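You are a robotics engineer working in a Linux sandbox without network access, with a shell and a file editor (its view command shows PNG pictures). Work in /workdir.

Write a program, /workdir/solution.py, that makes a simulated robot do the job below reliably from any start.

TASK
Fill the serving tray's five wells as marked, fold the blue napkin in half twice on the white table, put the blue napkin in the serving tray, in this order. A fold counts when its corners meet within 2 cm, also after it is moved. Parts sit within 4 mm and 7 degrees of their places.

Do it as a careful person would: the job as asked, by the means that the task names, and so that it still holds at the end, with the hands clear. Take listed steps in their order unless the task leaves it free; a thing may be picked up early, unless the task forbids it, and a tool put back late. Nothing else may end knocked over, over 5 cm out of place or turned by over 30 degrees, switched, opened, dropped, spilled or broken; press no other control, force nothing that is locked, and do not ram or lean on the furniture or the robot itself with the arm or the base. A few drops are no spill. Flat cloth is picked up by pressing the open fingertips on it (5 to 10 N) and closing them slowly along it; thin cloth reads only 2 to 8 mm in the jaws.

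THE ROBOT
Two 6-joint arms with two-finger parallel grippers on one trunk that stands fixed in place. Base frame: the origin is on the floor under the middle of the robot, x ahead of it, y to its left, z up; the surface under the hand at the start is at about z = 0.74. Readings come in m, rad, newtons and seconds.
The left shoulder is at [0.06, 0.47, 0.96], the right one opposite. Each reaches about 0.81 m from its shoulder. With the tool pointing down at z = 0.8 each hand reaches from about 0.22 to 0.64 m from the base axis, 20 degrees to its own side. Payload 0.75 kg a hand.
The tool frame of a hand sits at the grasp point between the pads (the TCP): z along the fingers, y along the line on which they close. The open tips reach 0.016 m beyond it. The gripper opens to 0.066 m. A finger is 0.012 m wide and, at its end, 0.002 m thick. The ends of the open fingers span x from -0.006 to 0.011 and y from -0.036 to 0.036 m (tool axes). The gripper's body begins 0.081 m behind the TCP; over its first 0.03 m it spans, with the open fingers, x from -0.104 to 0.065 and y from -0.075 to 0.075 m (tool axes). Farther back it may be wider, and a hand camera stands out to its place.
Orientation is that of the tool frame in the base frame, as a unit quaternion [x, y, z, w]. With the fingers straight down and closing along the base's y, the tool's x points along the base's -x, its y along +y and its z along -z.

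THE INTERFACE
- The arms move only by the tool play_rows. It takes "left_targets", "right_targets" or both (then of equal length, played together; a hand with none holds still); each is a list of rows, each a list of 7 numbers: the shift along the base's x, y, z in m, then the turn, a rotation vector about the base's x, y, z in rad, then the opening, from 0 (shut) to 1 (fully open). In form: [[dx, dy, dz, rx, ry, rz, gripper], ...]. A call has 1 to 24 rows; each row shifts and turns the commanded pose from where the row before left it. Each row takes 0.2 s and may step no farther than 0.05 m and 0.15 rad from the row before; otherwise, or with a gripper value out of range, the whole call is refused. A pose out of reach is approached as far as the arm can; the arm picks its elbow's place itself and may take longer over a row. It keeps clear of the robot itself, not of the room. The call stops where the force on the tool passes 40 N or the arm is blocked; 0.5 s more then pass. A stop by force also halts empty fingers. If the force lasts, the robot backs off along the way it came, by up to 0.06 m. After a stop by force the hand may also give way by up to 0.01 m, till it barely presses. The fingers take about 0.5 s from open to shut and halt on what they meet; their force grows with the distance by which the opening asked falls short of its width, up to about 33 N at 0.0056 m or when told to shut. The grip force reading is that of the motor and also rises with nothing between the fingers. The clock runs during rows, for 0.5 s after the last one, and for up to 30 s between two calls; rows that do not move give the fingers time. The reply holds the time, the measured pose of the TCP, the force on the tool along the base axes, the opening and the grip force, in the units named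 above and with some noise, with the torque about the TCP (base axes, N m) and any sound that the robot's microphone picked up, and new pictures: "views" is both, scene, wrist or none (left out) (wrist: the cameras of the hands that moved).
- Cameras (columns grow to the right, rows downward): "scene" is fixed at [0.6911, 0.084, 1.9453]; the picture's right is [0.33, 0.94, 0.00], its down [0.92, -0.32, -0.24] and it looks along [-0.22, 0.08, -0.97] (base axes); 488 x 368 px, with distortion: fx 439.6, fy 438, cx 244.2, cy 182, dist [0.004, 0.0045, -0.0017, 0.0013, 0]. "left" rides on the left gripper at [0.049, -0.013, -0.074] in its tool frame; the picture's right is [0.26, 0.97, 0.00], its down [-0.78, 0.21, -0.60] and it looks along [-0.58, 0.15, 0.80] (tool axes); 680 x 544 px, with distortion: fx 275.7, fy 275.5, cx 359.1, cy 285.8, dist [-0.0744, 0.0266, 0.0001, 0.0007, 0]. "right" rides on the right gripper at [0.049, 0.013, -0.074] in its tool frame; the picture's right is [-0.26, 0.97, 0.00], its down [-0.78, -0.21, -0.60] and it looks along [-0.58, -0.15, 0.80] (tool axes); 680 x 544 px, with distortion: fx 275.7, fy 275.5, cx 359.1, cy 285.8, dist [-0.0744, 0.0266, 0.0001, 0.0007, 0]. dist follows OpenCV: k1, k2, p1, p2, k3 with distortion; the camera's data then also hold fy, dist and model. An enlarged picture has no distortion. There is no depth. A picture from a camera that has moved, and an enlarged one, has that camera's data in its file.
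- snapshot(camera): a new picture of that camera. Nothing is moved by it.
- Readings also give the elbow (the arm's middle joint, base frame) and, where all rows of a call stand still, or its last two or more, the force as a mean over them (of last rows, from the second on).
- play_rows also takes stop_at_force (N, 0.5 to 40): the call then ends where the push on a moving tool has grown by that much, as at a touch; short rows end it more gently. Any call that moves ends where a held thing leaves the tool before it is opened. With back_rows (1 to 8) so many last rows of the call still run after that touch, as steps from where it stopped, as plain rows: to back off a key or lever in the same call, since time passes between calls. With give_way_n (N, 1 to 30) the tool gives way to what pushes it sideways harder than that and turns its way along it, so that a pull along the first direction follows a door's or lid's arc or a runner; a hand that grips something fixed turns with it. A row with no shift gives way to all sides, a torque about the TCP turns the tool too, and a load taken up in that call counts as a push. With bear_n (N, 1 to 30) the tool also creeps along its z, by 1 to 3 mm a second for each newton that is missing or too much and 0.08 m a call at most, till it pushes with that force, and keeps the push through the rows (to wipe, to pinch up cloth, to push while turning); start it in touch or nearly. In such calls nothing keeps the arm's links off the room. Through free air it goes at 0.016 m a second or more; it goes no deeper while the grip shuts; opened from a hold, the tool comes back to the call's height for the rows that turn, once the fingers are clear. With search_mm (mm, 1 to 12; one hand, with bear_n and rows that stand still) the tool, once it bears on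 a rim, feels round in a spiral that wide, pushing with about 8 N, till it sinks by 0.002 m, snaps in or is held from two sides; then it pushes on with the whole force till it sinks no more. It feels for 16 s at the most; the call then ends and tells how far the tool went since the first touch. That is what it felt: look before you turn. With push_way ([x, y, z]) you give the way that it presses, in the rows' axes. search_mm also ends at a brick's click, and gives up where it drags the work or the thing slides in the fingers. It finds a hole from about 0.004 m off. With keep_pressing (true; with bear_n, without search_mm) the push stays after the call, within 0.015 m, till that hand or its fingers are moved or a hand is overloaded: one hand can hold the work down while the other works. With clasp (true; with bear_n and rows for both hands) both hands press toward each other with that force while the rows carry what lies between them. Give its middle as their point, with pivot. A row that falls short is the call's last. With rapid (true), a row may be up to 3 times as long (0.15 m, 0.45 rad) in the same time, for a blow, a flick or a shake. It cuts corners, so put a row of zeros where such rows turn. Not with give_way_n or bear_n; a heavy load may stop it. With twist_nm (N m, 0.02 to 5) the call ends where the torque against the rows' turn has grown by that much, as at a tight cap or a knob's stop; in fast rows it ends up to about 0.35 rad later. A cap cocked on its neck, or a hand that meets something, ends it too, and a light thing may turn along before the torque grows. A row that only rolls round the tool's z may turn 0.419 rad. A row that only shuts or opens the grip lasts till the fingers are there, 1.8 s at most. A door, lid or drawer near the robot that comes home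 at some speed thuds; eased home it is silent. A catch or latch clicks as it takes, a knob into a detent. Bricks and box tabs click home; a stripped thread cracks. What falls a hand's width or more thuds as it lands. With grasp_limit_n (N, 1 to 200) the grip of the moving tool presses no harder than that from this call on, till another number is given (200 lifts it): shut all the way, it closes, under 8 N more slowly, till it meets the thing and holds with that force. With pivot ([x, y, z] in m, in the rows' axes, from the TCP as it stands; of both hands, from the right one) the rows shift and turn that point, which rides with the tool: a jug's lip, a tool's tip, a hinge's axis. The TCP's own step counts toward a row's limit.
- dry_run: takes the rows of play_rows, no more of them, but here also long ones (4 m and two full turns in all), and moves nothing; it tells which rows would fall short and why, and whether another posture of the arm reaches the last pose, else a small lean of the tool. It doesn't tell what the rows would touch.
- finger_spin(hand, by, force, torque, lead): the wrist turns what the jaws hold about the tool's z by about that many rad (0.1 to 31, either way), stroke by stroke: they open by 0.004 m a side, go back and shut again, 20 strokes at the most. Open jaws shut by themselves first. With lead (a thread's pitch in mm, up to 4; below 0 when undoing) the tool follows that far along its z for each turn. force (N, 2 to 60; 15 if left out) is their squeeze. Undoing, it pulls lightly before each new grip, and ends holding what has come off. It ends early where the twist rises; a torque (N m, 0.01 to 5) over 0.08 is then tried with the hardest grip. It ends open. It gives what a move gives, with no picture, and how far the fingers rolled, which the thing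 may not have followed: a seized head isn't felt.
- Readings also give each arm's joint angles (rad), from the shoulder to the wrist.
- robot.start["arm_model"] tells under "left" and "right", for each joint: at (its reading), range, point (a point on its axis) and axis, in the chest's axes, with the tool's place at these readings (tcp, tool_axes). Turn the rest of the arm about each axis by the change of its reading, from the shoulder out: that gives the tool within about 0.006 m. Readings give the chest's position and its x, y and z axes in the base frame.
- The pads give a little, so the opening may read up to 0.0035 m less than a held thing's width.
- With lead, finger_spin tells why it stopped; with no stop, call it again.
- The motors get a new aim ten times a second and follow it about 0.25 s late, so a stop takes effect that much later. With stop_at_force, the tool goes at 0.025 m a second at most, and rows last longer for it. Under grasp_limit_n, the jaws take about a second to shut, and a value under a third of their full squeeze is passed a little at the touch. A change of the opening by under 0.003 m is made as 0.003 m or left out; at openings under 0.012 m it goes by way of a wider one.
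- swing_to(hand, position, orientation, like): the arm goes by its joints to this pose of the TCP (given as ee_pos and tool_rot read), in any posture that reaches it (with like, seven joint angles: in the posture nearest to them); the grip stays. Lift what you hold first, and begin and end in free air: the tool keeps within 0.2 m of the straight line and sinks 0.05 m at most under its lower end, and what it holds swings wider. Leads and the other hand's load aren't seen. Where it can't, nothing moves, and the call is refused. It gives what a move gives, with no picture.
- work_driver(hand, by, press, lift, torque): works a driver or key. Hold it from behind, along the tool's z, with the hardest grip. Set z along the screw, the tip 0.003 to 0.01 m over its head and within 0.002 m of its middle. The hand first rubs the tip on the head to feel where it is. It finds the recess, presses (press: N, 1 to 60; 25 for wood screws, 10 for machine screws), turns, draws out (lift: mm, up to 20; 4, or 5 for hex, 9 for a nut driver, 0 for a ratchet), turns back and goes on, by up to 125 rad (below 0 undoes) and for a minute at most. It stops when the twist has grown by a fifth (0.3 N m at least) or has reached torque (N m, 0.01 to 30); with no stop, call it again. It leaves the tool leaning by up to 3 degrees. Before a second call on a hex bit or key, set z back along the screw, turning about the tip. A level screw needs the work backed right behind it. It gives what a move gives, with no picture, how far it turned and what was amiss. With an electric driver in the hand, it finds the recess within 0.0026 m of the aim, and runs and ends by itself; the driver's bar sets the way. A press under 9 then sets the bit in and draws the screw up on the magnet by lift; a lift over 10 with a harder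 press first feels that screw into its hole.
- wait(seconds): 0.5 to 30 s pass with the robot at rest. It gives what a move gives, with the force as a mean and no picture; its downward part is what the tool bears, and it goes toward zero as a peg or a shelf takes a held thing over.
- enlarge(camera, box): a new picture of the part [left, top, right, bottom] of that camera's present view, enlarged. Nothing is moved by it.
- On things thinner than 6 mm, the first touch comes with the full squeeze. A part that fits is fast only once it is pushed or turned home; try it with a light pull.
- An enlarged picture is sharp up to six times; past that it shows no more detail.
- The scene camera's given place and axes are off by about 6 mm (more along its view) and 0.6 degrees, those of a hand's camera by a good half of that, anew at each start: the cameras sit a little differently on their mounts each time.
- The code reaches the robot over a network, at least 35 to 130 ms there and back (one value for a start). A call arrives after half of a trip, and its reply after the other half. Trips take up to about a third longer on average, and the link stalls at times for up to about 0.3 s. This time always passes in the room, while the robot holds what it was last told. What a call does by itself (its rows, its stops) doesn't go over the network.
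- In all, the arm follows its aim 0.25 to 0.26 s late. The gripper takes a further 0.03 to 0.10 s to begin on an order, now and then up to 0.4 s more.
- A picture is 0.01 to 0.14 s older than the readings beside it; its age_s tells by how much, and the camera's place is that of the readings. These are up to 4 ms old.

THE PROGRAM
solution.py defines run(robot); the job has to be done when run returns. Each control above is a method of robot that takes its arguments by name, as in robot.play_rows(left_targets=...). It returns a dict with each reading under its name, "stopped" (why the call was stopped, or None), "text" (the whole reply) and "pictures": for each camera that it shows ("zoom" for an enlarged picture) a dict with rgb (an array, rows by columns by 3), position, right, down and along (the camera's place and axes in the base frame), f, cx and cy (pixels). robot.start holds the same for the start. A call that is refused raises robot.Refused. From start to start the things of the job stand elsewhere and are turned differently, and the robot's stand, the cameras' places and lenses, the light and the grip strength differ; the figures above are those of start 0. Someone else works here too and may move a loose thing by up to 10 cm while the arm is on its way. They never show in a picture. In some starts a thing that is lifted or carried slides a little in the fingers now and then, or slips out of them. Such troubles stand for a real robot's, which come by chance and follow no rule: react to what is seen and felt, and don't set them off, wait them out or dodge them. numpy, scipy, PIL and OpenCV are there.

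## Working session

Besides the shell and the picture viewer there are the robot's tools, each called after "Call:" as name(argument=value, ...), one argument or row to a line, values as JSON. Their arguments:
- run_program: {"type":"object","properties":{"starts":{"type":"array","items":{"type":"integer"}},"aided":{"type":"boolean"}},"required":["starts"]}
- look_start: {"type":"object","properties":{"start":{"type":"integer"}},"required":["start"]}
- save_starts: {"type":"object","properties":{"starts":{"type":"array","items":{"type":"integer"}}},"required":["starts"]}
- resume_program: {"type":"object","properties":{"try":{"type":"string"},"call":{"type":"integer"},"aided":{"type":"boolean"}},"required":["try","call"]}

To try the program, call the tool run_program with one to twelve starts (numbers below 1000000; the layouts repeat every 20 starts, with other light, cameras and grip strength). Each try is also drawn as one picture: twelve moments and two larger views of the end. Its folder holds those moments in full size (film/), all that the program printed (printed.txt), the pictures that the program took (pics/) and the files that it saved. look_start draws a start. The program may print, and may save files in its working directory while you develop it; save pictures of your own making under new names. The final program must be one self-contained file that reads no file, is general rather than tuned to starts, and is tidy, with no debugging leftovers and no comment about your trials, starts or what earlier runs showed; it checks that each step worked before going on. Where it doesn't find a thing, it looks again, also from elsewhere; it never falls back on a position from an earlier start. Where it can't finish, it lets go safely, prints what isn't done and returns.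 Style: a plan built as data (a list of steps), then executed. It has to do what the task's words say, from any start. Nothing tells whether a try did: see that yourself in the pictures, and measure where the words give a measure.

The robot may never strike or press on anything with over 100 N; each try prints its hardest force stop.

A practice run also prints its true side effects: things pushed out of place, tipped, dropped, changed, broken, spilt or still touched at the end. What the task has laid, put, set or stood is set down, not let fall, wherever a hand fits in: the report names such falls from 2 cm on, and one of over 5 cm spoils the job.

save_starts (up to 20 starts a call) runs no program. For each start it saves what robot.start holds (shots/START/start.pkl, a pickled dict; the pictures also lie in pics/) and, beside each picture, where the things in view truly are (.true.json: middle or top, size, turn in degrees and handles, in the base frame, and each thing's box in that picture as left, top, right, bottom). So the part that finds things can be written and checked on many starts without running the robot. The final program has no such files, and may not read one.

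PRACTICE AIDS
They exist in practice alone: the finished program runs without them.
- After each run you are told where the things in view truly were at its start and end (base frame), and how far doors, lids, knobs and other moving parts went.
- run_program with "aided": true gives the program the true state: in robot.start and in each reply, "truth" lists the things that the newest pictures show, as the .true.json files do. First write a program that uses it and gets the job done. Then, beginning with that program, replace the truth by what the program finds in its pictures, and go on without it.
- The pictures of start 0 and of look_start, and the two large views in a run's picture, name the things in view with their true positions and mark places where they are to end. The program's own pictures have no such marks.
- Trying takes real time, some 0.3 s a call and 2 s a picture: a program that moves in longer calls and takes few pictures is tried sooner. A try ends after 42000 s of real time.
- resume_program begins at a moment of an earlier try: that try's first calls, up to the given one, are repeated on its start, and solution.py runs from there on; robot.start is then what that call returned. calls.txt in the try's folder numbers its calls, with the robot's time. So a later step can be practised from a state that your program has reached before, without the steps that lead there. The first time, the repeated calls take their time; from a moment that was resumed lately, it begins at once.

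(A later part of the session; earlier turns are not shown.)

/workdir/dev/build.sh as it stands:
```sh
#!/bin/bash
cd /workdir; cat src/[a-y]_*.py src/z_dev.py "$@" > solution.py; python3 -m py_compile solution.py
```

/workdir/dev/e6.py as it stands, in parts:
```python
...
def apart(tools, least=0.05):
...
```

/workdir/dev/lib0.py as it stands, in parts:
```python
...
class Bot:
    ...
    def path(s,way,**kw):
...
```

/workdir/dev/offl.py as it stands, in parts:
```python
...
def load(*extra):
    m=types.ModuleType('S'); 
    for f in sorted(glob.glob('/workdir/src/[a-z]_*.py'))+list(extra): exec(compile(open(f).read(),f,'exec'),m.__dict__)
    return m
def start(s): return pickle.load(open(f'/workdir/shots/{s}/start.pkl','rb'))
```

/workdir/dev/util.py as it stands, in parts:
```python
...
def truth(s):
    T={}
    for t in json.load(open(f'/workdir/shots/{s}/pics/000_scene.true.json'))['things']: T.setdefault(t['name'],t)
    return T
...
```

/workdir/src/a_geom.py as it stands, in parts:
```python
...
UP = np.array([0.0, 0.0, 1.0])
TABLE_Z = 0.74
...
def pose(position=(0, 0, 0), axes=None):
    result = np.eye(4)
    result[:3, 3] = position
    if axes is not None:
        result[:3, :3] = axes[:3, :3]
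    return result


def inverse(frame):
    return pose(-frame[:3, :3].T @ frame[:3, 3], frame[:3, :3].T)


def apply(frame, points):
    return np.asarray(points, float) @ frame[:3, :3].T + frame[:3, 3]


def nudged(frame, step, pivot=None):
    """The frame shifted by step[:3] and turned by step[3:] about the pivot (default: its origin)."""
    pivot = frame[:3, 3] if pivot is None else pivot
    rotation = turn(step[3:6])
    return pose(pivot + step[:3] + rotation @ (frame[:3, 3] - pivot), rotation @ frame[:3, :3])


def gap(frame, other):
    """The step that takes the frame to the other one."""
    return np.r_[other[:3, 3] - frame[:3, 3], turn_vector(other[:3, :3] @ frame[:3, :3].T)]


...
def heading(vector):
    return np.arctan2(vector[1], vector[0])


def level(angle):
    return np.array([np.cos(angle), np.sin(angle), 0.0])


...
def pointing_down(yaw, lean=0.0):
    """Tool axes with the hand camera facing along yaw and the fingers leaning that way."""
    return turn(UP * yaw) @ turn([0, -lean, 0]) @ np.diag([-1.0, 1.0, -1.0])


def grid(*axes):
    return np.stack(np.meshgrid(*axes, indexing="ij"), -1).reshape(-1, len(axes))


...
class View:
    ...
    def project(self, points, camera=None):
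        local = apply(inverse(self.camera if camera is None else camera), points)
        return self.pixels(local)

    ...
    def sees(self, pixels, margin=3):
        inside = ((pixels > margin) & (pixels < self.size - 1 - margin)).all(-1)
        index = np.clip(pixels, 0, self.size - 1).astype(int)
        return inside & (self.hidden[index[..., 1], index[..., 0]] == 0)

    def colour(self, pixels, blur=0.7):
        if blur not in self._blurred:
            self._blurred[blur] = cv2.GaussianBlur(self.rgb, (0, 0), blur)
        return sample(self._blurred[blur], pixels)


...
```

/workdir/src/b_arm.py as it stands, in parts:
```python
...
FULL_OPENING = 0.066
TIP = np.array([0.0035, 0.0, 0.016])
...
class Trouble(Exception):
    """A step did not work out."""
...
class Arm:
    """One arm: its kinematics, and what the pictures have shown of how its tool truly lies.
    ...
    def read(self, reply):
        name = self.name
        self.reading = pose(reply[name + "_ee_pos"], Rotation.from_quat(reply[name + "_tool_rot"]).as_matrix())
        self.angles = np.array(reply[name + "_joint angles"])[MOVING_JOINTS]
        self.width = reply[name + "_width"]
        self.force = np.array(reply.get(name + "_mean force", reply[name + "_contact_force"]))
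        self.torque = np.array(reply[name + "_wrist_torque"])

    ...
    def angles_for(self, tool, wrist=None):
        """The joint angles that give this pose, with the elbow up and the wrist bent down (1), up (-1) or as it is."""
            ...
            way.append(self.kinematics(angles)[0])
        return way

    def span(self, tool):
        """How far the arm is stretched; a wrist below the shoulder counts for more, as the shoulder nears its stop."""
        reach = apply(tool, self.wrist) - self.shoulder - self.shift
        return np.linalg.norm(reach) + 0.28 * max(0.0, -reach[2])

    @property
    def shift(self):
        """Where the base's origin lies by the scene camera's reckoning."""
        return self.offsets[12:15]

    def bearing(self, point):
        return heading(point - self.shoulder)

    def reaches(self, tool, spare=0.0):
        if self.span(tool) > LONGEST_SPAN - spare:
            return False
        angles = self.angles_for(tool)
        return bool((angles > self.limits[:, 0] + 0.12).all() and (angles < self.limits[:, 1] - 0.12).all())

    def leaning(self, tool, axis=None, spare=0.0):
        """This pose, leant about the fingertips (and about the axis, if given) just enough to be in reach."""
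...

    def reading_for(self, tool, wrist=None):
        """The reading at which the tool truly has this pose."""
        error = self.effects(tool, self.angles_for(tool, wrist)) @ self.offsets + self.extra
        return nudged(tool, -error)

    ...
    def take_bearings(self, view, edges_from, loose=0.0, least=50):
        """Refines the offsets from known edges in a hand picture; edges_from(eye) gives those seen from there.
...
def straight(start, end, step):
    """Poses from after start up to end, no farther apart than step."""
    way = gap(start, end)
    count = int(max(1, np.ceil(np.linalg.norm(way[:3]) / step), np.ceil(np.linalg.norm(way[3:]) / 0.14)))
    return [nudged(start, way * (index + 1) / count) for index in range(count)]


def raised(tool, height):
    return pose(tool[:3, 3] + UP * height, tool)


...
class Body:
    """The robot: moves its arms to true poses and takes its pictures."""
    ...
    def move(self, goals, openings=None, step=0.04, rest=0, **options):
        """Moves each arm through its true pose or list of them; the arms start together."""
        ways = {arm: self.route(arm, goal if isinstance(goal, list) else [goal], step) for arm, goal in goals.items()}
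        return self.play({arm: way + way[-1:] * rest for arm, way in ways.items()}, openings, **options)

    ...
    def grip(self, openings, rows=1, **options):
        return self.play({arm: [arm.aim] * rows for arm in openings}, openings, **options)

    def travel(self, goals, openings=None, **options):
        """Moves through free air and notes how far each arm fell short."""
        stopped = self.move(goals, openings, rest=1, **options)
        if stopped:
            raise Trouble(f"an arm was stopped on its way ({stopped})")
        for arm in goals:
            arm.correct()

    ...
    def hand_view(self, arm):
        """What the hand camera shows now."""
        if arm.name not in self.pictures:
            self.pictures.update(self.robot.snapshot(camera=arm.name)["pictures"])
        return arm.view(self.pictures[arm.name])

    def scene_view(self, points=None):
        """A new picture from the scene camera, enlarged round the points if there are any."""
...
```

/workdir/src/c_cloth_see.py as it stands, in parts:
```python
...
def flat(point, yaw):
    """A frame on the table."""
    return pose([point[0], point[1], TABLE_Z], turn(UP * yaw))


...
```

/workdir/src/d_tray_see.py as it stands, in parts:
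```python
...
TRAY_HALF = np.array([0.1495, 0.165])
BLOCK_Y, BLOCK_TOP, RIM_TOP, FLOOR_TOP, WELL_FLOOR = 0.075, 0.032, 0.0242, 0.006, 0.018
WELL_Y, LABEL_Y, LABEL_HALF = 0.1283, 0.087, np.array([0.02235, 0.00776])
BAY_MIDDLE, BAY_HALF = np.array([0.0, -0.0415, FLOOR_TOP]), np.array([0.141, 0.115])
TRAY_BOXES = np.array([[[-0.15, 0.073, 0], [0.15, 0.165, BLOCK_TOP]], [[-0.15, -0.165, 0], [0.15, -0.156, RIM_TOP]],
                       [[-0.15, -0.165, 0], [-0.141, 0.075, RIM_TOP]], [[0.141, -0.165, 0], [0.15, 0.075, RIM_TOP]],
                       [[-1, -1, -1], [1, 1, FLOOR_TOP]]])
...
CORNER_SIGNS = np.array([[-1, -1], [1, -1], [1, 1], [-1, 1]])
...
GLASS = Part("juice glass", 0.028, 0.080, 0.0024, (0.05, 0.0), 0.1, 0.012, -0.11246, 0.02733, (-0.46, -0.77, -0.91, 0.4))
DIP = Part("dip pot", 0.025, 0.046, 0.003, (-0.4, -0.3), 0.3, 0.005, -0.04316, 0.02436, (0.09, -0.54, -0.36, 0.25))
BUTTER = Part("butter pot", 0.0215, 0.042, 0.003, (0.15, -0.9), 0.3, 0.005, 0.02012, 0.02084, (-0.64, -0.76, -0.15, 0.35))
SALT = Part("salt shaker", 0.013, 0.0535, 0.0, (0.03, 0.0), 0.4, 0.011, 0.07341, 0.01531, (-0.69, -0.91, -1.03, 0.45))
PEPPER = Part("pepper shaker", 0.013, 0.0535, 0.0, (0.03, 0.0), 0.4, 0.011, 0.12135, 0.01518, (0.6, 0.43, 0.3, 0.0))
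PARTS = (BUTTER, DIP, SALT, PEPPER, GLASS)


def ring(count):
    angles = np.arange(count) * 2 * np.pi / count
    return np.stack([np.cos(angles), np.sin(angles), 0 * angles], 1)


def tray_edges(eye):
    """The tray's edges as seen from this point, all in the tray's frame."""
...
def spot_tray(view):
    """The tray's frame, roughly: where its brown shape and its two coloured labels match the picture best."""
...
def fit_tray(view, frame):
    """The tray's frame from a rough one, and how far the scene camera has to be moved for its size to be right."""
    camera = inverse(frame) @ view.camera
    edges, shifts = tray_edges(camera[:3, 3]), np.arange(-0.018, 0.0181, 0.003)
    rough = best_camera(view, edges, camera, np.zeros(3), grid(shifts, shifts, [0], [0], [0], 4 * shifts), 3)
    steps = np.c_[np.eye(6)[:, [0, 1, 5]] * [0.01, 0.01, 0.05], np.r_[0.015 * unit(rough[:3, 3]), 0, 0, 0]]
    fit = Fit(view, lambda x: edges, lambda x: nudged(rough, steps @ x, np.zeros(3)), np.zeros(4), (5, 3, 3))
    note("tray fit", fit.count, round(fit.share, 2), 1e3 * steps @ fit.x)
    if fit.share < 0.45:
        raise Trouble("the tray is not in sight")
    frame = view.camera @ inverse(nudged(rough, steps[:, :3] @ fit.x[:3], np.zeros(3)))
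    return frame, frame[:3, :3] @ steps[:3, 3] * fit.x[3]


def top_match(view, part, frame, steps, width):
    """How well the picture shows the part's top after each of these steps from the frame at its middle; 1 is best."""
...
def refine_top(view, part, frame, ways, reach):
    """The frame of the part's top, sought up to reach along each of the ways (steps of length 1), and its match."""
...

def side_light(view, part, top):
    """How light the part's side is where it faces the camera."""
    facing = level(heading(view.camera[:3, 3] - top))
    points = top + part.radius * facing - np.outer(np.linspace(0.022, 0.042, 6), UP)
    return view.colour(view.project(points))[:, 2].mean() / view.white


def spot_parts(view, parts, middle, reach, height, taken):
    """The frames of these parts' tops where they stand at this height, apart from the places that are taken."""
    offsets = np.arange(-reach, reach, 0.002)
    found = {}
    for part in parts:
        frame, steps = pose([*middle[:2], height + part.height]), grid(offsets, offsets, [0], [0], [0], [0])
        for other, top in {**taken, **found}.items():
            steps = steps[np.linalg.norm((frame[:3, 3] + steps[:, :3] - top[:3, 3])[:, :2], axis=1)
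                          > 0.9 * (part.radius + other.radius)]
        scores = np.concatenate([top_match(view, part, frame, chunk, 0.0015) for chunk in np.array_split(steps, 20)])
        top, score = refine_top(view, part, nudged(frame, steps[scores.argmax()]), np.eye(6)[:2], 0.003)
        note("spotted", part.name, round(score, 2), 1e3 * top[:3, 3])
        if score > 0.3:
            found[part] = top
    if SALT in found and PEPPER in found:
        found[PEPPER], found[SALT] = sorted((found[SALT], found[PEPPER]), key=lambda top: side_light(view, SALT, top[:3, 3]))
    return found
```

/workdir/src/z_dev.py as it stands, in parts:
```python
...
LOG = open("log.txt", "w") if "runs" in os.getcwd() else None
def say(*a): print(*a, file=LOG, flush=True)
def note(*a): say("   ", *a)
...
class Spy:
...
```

```bash
cd /workdir && python3 - <<'E'
s=open('src/d_tray_see.py').read()
old=s[s.index('def side_light('):s.index('def spot_parts(')]
new='''def side_light(views, part, top):
    """How light the part's side is, from the pictures that show it."""
    lights, weights = [], []
    for view in views:
        eye = view.camera[:3, 3] - top[:3, 3]
        pixels = view.project(top[:3, 3] + part.radius * level(heading(eye)) - np.outer(np.linspace(0.02, 0.04, 6), UP))
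        lights.append(view.colour(pixels)[:, 2].mean() / view.white)
        weights.append(view.sees(pixels).all() * np.clip(np.linalg.norm(eye[:2]) - part.radius, 0, 0.4 * eye[2]) / eye[2])
    return np.average(lights, weights=np.square(weights) + 1e-9)


'''
s=s.replace(old,new)
s=s[:s.index('    if SALT in found and PEPPER in found:')]+'    return found\n'
open('src/d_tray_see.py','w').write(s)
E
cat > src/e_fill.py <<'E'


# ---------------------------------------------------------------- filling the wells

DOWN = [0, 0, -1]
PAD = np.array([0.0025, 0.0, 0.0])
CRUISE_Z = TABLE_Z + 0.138
PARKS = {"left": ([0.24, 0.56, 1.0], [0.12, 0.70, 1.0]), "right": ([0.24, -0.50, 1.0], [0.12, -0.66, 1.0])}
ROBOT_PLATE = np.array([[[-0.3, -0.7, 0.0], [0.19, 0.7, 0.84]]])
HAND_BOXES = np.array([[[-0.026, -0.076, -0.098], [0.026, 0.076, -0.068]], [[-0.106, -0.023, -0.135], [-0.03, 0.023, -0.092]],
                       [[0.02, -0.03, -0.088], [0.066, 0.03, -0.062]], [[-0.03, -0.03, -0.23], [0.03, 0.03, -0.098]]])
HAND_POINTS = np.concatenate([grid(*np.linspace(low, high, 5).T) for low, high in HAND_BOXES])


def hand_points(opening):
    """Points on the hand, in the tool's frame."""
    fingers = [(x, side * (opening / 2 + 0.003 + 0.34 * back), TIP[2] - back) for back in np.arange(0, 0.085, 0.007)
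               for x in np.linspace(-0.002 - 0.35 * back, 0.009 + 0.2 * back, 3) for side in (-1, 1)]
    return np.r_[HAND_POINTS, fingers]


def box_distance(points, boxes):
    beyond = np.maximum(boxes[:, 0] - points[:, None], points[:, None] - boxes[:, 1])
    return np.linalg.norm(np.maximum(beyond, 0), axis=2).min()


def cruising(arm, tool):
    """This pose, raised if need be till the hand clears all that stands on the table."""
    return arm.leaning(raised(tool, max(0.0, CRUISE_Z - tool[2, 3])), spare=0.008)


def park(body, arms, place=0):
    """Takes the hands out of the scene camera's way."""
    body.travel({arm: [cruising(arm, arm.tool), pose(PARKS[arm.name][place], pointing_down(-0.3 * arm.hand))] for arm in arms})


class Tray:
    """Where the tray stands and where the top of each part is; the parts' frames are kept in the tray's frame."""

    def __init__(self):
        self.frame, self.tops, self.seated = np.eye(4), {}, set()

    def top(self, part):
        return self.frame @ self.tops[part]

    def seat(self, part):
        """Where the part's top is when it stands in its well."""
        return self.frame @ pose([part.well_x, WELL_Y, WELL_FLOOR + part.height])

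    def is_seated(self, view, part):
        top, match = refine_top(view, part, self.seat(part), np.eye(6)[:2], 0.006)
        note("seated?", part.name, round(match, 2), 1e3 * gap(self.seat(part), top)[:2])
        return match > LEAST_MATCH and np.linalg.norm(gap(self.seat(part), top)[:2]) < 0.004

    def put(self, part, top):
        self.tops[part] = inverse(self.frame) @ top

    def survey(self, body):
        """Finds the tray and its parts from above, with the arms parked elsewhere if something is missing."""
        for place in range(2):
            park(body, body.arms.values(), place)
            rough = spot_tray(body.scene_view())
            view = body.scene_view(apply(rough, np.c_[CORNER_SIGNS * (TRAY_HALF + 0.04), np.zeros(4)]))
            found = fit_tray(view, rough)
            if found is None:
                continue
            self.frame, shift = found
            body.scene_shift += shift
            view.camera[:3, 3] += shift
            tops = {part: self.seat(part) for part in PARTS if self.is_seated(view, part)}
            self.seated = set(tops)
            for reach, height in ((0.17, FLOOR_TOP), (0.28, 0.0)):
                missing = [part for part in PARTS if part not in tops]
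                tops.update(spot_parts(view, missing, apply(self.frame, BAY_MIDDLE), reach, TABLE_Z + height, tops))
            self.tops = {part: inverse(self.frame) @ top for part, top in tops.items()}
            if len(tops) == len(PARTS):
                break
        if not self.tops:
            raise Trouble("the tray and its parts are not in sight")
        return view

    def look(self, body, arm, loose=0.001):
        """The hand camera's picture, placed by the tray's edges in it; None if they are not where they should be."""
        view = body.hand_view(arm)
        for part in self.tops:
            ends = [apply(self.top(part), part.radius * ring(12) - UP * depth) for depth in (0, part.height)]
            cv2.fillConvexPoly(view.hidden, cv2.convexHull(view.project(np.concatenate(ends)).astype(np.int32)), 1)
        for slide in (loose, 0.004):
            moved = arm.take_bearings(view, lambda eye: tray_edges(apply(inverse(self.frame), eye)).moved(self.frame), slide, 25)
            if moved is not None:
                self.frame = moved @ self.frame
                return body.hand_view(arm)
        return None

    def clearance(self, points, apart=None):
        """How near these points come to the tray, the robot's plate and the parts other than apart."""
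        local = apply(inverse(self.frame), points)
        distances = [box_distance(local, TRAY_BOXES), box_distance(points, ROBOT_PLATE)]
        for part, top in self.tops.items():
            if part != apart:
                beyond = np.c_[np.linalg.norm(local[:, :2] - top[:2, 3], axis=1) - part.radius, local[:, 2] - top[2, 3]]
                distances.append(np.linalg.norm(np.maximum(beyond, 0), axis=1).min())
        return min(distances)


def get_bearings(body, tray):
    """Finds the tray and the parts, learns how the left hand truly lies, and tells the two shakers apart."""
    arm, views = body.left, [tray.survey(body)]
    for turned, aside in ((-0.7, 0.03), (0.7, -0.03), (0.0, 0.06), (-1.4, -0.06)):
        middle = tray.frame[:3, 3] + UP * 0.165
        yaw = arm.bearing(middle) + turned
        over = arm.leaning(pose(middle + aside * np.cross(UP, level(arm.bearing(middle))), pointing_down(yaw)), spare=0.03)
        body.travel({arm: over}, {arm: FULL_OPENING}, views="wrist")
        views += filter(None, [tray.look(body, arm)])
        if len(views) > 2:
            break
    if len(views) < 2:
        raise Trouble("the left hand's camera does not find the tray")
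    loose = [part for part in (PEPPER, SALT) if part in tray.tops and part not in tray.seated]
    lights = sorted((side_light(views, part, tray.top(part)), index) for index, part in enumerate(loose))
    note("shakers", lights)
    if len(loose) == 2:
        tray.tops[PEPPER], tray.tops[SALT] = [tray.tops[loose[index]] for _, index in lights]
    elif loose and not tray.seated & {PEPPER, SALT}:
        tray.tops[SALT if lights[0][0] > 0.24 else PEPPER] = tray.tops.pop(loose[0])


def holding(part, top, axes):
    """The tool's pose when it holds the part whose top is there."""
    return pose(top[:3, 3] - UP * part.depth - axes[:3, :3] @ PAD, axes)


def wide_opening(part):
    return min(FULL_OPENING, 2 * part.radius + 0.022)


def choose_grips(arm, tray, part):
    """The tool's axes for taking the part and for seating it: equally leant, in reach, clear, and with a good view."""
    landmarks = apply(tray.frame, tray_edges(UP).points)

    def options(top, lean, opening):
        for yaw in np.radians(np.arange(0, 360, 12)):
            tool = holding(part, top, pointing_down(yaw, lean))
            if not arm.reaches(tool, 0.012):
                continue
            room = tray.clearance(apply(tool, hand_points(opening)), part)
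            seen = apply(inverse(tool @ arm.mount), landmarks)
            in_view = (abs(seen[:, 0]) < 1.1 * seen[:, 2]) & (abs(seen[:, 1] + 0.6 * seen[:, 2]) < 0.4 * seen[:, 2])
            if room > 0.002:
                yield 0.008 / min(room, 0.014) + 20 / (in_view.sum() + 8), arm.angles_for(tool)[5], tool

    choices = []
    for lean in np.radians([0, 8, -8, 16, -16, 22, -22, 28, -28, 33, -33, 38, -38, 43, -43]):
        if choices and min(choice[0] for choice in choices) < 1.4 + 1.5 * abs(lean):
            break
        places = list(options(tray.seat(part), lean, 2 * part.radius + 0.008))
        for cost, roll, pick in options(tray.top(part), lean, wide_opening(part)) if places else ():
            choices += [(cost + more + 1.5 * abs(lean) + 0.2 * abs(end - roll) + 0.05 * abs(roll - arm.angles[5]), pick, place)
                        for more, end, place in places if abs(end - roll) < 2.2]
    if not choices:
        raise Trouble(f"there is no room to hold the {part.name}")
    cost, pick, place = min(choices, key=lambda choice: choice[0])
    note("grips", part.name, round(cost, 2), "lean", np.degrees(np.arccos(-pick[2, 2])).round(), np.sign(pick[2, 0]), np.degrees([arm.angles_for(t)[5] for t in (pick, place)]),
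         "room", round(1e3 * tray.clearance(apply(pick, hand_points(wide_opening(part))), part)), round(1e3 * tray.clearance(apply(place, hand_points(2 * part.radius + 0.008)), part)))
    return pick, place


def take_part(body, tray, part, axes):
    """Grips the part where it stands; returns the frame of its top in the tool's frame, or None if that failed."""
    arm = body.left

    def over(height):
        return raised(holding(part, tray.top(part), axes), height + part.depth + TIP[2])

    def sight(reach):
        view = tray.look(body, arm)
        top, match = (None, 0) if view is None else refine_top(view, part, tray.top(part), np.eye(6)[:2], reach)
        if match > LEAST_MATCH:
            note("sighted", part.name, round(match, 2), 1e3 * gap(tray.top(part), top)[:2], 1e3 * gap(holding(part, top, axes), arm.tool)[:3])
            tray.put(part, top)
        return match > LEAST_MATCH

    body.travel({arm: [cruising(arm, arm.tool), cruising(arm, over(0.02)), over(0.02)]}, {arm: wide_opening(part)}, views="wrist")
    if not sight(0.015):
        return None
    body.travel({arm: over(0.006)}, views="wrist")
    if not sight(0.005):
        return None
    goal = holding(part, tray.top(part), axes)
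    if not body.move({arm: [over(0.003), goal]}, step=0.012, rest=1) and arm.tool[2, 3] < goal[2, 3] + 0.005:
        body.grip({arm: 0.0}, rows=2, views="wrist")
        if abs(arm.width - 2 * part.radius + 0.001) < 0.005 and sight(0.005):
            return inverse(arm.tool) @ tray.top(part)
        body.grip({arm: wide_opening(part)})
    body.move({arm: raised(arm.tool, 0.04)}, step=0.02)
    return None


def carry_way(arm, tray, part, held, goal):
    """The lowest way to the goal on which the hand and the part in it clear the other things."""
    foot = apply(held, np.concatenate([part.radius * ring(12) - UP * share * part.height for share in (0.5, 1)]))
    points = np.r_[hand_points(arm.width), foot]
    for height in np.arange(goal[2, 3], goal[2, 3] + 0.09, 0.008):
        ends = [raised(tool, max(0.0, height - tool[2, 3])) for tool in (arm.tool, goal)]
        if min(tray.clearance(apply(tool, points), part) for tool in straight(*ends, 0.01)[:-1] or ends) > 0.012:
            break
    return [*ends, goal]


def seat_part(body, tray, part, held, axes):
    """Lowers the held part into its well and lets go; False if it has left the hand or will not go in."""
    arm = body.left

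    def goal(height):
        """The tool's pose with the part upright over its well and its foot this high above the rim."""
        top = pose(tray.seat(part)[:3, 3] + UP * (BLOCK_TOP - WELL_FLOOR + height), axes[:3, :3] @ held[:3, :3])
        tilt = np.cross(top[:3, 2], UP)
        return nudged(top, np.r_[0, 0, 0, tilt]) @ inverse(held)

    def foot_offset():
        """Looks at the tray and at the part, which may have slid; gives its foot's place from the rim's middle."""
        nonlocal held
        tray.put(part, arm.tool @ held)
        view = tray.look(body, arm) or body.hand_view(arm)
        top, across = arm.tool @ held, arm.tool[:3, 1]
        ways = np.array([[*np.cross(across, UP), 0, 0, 0], [*UP, 0, 0, 0], [0, 0, 0, *(20 * across)]])
        slid, match = refine_top(view, part, top, ways, 0.009)
        same = top_match(view, part, top, np.zeros((1, 6)), 0.0008)[0]
        if match > max(LEAST_MATCH, same + 0.15):
            held = inverse(arm.tool) @ slid
        offset = apply(arm.tool @ held, -UP * part.height) - apply(tray.frame, [part.well_x, WELL_Y, BLOCK_TOP])
        note("foot", part.name, 1e3 * offset, "match", round(same, 2), round(match, 2), 1e3 * gap(top, slid))
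        return offset

    body.travel({arm: carry_way(arm, tray, part, held, goal(0.018))}, step=0.03, views="wrist")
    for _ in range(4):
        for height in (0.011, 0.007, 0.004, 0.003, 0.003, 0.003):
            if arm.width < part.radius:
                return False
            offset = foot_offset()
            if height < 0.005 and np.linalg.norm(offset[:2]) < 0.0007:
                break
            body.travel({arm: goal(height)}, views="wrist")
        body.move({arm: goal(-0.008)}, step=0.004, rest=1, views="wrist")
        if foot_offset()[2] < -0.0035:
            body.move({arm: goal(WELL_FLOOR - BLOCK_TOP - 0.0015)}, step=0.004, rest=1, views="wrist")
            foot_offset()
            body.grip({arm: 2 * part.radius + 0.008}, rows=2)
            body.travel({arm: raised(arm.aim_tool, 0.045)}, step=0.015, views="wrist")
            tray.put(part, tray.seat(part))
            return tray.is_seated(tray.look(body, arm) or body.hand_view(arm), part)
        body.travel({arm: goal(0.016)}, step=0.012, views="wrist")
    raise Trouble(f"the {part.name} does not go into its well")


def fill_well(body, tray, part):
    """Takes the part to its well; if it is not where it was seen, or is lost on the way, it is sought again."""
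    for attempt in range(4):
        if attempt:
            get_bearings(body, tray)
        if part in tray.tops and part not in tray.seated:
            pick, place = choose_grips(body.left, tray, part)
            held = take_part(body, tray, part, pick)
            if held is not None and seat_part(body, tray, part, held, place):
                tray.seated.add(part)
        if part in tray.seated:
            return
    raise Trouble(f"the {part.name} is not in its well")
E
python3 - <<'E'
s=open('/workdir/src/d_tray_see.py').read()
s=s.replace('''    if fit.share < 0.45:
        raise Trouble("the tray is not in sight")
''','''    if fit.share < 0.45:
        return None
''').replace('''for its size to be right."""''','''for its size to be right.

    None if the tray is not there.
    """''').replace("score > 0.3:","score > LEAST_MATCH:").replace("PARTS = (BUTTER, DIP, SALT, PEPPER, GLASS)\n","PARTS = (BUTTER, DIP, SALT, PEPPER, GLASS)\nLEAST_MATCH = 0.3\n")
open('/workdir/src/d_tray_see.py','w').write(s)
s=open('/workdir/src/b_arm.py').read()
s=s.replace('''    def reading_for(self''','''    @property
    def aim_tool(self):
        """Where the tool would truly be, had it reached its aim."""
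        return nudged(self.tool, gap(self.reading, self.aim))

    def reading_for(self''')
open('/workdir/src/b_arm.py','w').write(s)
E
cat > dev/e15.py <<'E'
def run(robot):
    try: trial(robot)
    except Trouble as t: say("TROUBLE", t)
    except Exception:
        import traceback; say("CRASH", traceback.format_exc())
        if LOG is None: raise
def trial(robot):
    body = Body(Spy(robot)); tray = Tray()
    get_bearings(body, tray)
    for part in PARTS:
        say("PART", part.name); fill_well(body, tray, part)
    tray.survey(body); say("SEATED", len(tray.seated))
E
cat > dev/t26.py <<'E'
import sys, time; sys.path.insert(0,'dev')
import numpy as np, offl, util
S=offl.load()
PL={S.GLASS:(0.085,-0.010),S.DIP:(0.04,-0.105),S.BUTTER:(-0.06,-0.105),S.SALT:(-0.095,-0.01),S.PEPPER:(-0.01,-0.01)}
for s in map(int,sys.argv[1:]):
    st=offl.start(s); arm=S.Arm('left',st); t=util.truth(s)['serving tray']; tray=S.Tray(); tray.frame=S.flat(t['centre'],np.radians(t['yaw']))
    tray.tops={p:S.pose([*xy,0.006+p.height]) for p,xy in PL.items()}; print('==',s,t['centre'],t['yaw']); t0=time.time()
    for p in S.PARTS:
        try: pick,place=S.choose_grips(arm,tray,p); arm.angles=arm.angles_for(place)
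        except S.Trouble as e: print(e)
        tray.put(p,tray.seat(p))
    print(round(time.time()-t0,1))
E
python3 dev/t26.py 0 2 7 9 10 13 19
```

```text
== 0 [0.568, 0.34, 0.756] 86.0
    grips butter pot 3.16 lean 22.0 1.0 [154.4 151.1] room 19 6
    grips dip pot 2.72 lean 16.0 1.0 [161. 121.] room 20 10
    grips salt shaker 2.06 lean 0.0 0.0 [ 95.5 102.6] room 26 12
    grips pepper shaker 2.45 lean 8.0 1.0 [69.  72.1] room 25 12
    grips juice glass 1.8 lean 0.0 0.0 [-66.8 -63.7] room 50 38
10.5
== 2 [0.565, 0.343, 0.756] -88.0
    grips butter pot 3.69 lean 33.0 1.0 [  6.5 121.3] room 21 7
    grips dip pot 3.21 lean 22.0 1.0 [107.  140.9] room 20 10
    grips salt shaker 3.56 lean 38.0 -1.0 [106.9  55.4] room 16 7
    grips pepper shaker 4.17 lean 43.0 -1.0 [120.1  50.9] room 14 5
    grips juice glass 2.22 lean 22.0 1.0 [123.1 133.9] room 47 15
4.0
== 7 [0.461, 0.385, 0.756] 177.0
    grips butter pot 2.69 lean 0.0 0.0 [-109.8 -102.1] room 21 7
    grips dip pot 2.26 lean 0.0 0.0 [-111.  -117.5] room 25 11
    grips salt shaker 2.41 lean 0.0 0.0 [-158.8 -158.8] room 27 13
    grips pepper shaker 2.68 lean 8.0 1.0 [147.6 165.2] room 20 11
    grips juice glass 1.77 lean 0.0 0.0 [24.3 23.2] room 52 38
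11.5
== 9 [0.446, 0.347, 0.756] -91.0
    grips butter pot 2.6 lean 0.0 0.0 [-35.5 -32.1] room 20 7
    grips dip pot 2.49 lean 0.0 0.0 [-18.  -38.8] room 21 11
    grips salt shaker 2.06 lean 0.0 0.0 [-103.4  -98.6] room 26 12
    grips pepper shaker 2.34 lean 8.0 1.0 [-90.3 -88.9] room 23 12
    grips juice glass 1.79 lean 0.0 0.0 [-90.7 -94.3] room 48 38
8.8
== 10 [0.608, 0.373, 0.756] -12.0
    grips butter pot 3.1 lean 8.0 1.0 [ 73.9 137.8] room 21 7
    grips dip pot 3.03 lean 16.0 -1.0 [53.4 43.3] room 21 10
    grips salt shaker 2.91 lean 22.0 1.0 [ -45.4 -165. ] room 20 12
    grips pepper shaker 4.37 lean 38.0 -1.0 [-10.8  -0.6] room 26 10
    grips juice glass 2.23 lean 22.0 1.0 [-148.8 -145.7] room 48 22
5.7
== 13 [0.611, 0.399, 0.756] 2.0
    grips butter pot 2.6 lean 0.0 0.0 [67.5 65.9] room 21 7
    grips dip pot 3.16 lean 28.0 -1.0 [72.3 78.2] room 21 10
    grips salt shaker 2.76 lean 16.0 -1.0 [-2.6  8. ] room 25 11
    grips pepper shaker 3.6 lean 33.0 1.0 [165.3 148.7] room 27 13
    grips juice glass 2.26 lean 22.0 1.0 [156.6 164.4] room 48 37
6.6
== 19 [0.567, 0.369, 0.756] 71.0
    grips butter pot 3.09 lean 16.0 1.0 [142.7 146.3] room 20 6
    grips dip pot 2.85 lean 16.0 1.0 [161.1  95.4] room 20 10
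    grips salt shaker 2.0 lean 0.0 0.0 [69.5 70.2] room 26 12
    grips pepper shaker 2.37 lean 8.0 1.0 [44.  45.3] room 18 12
    grips juice glass 1.78 lean 0.0 0.0 [-93.2 -94.3] room 52 38
7.7
```

```bash
cd /workdir && dev/build.sh dev/e15.py
```

```text
(no output)
```

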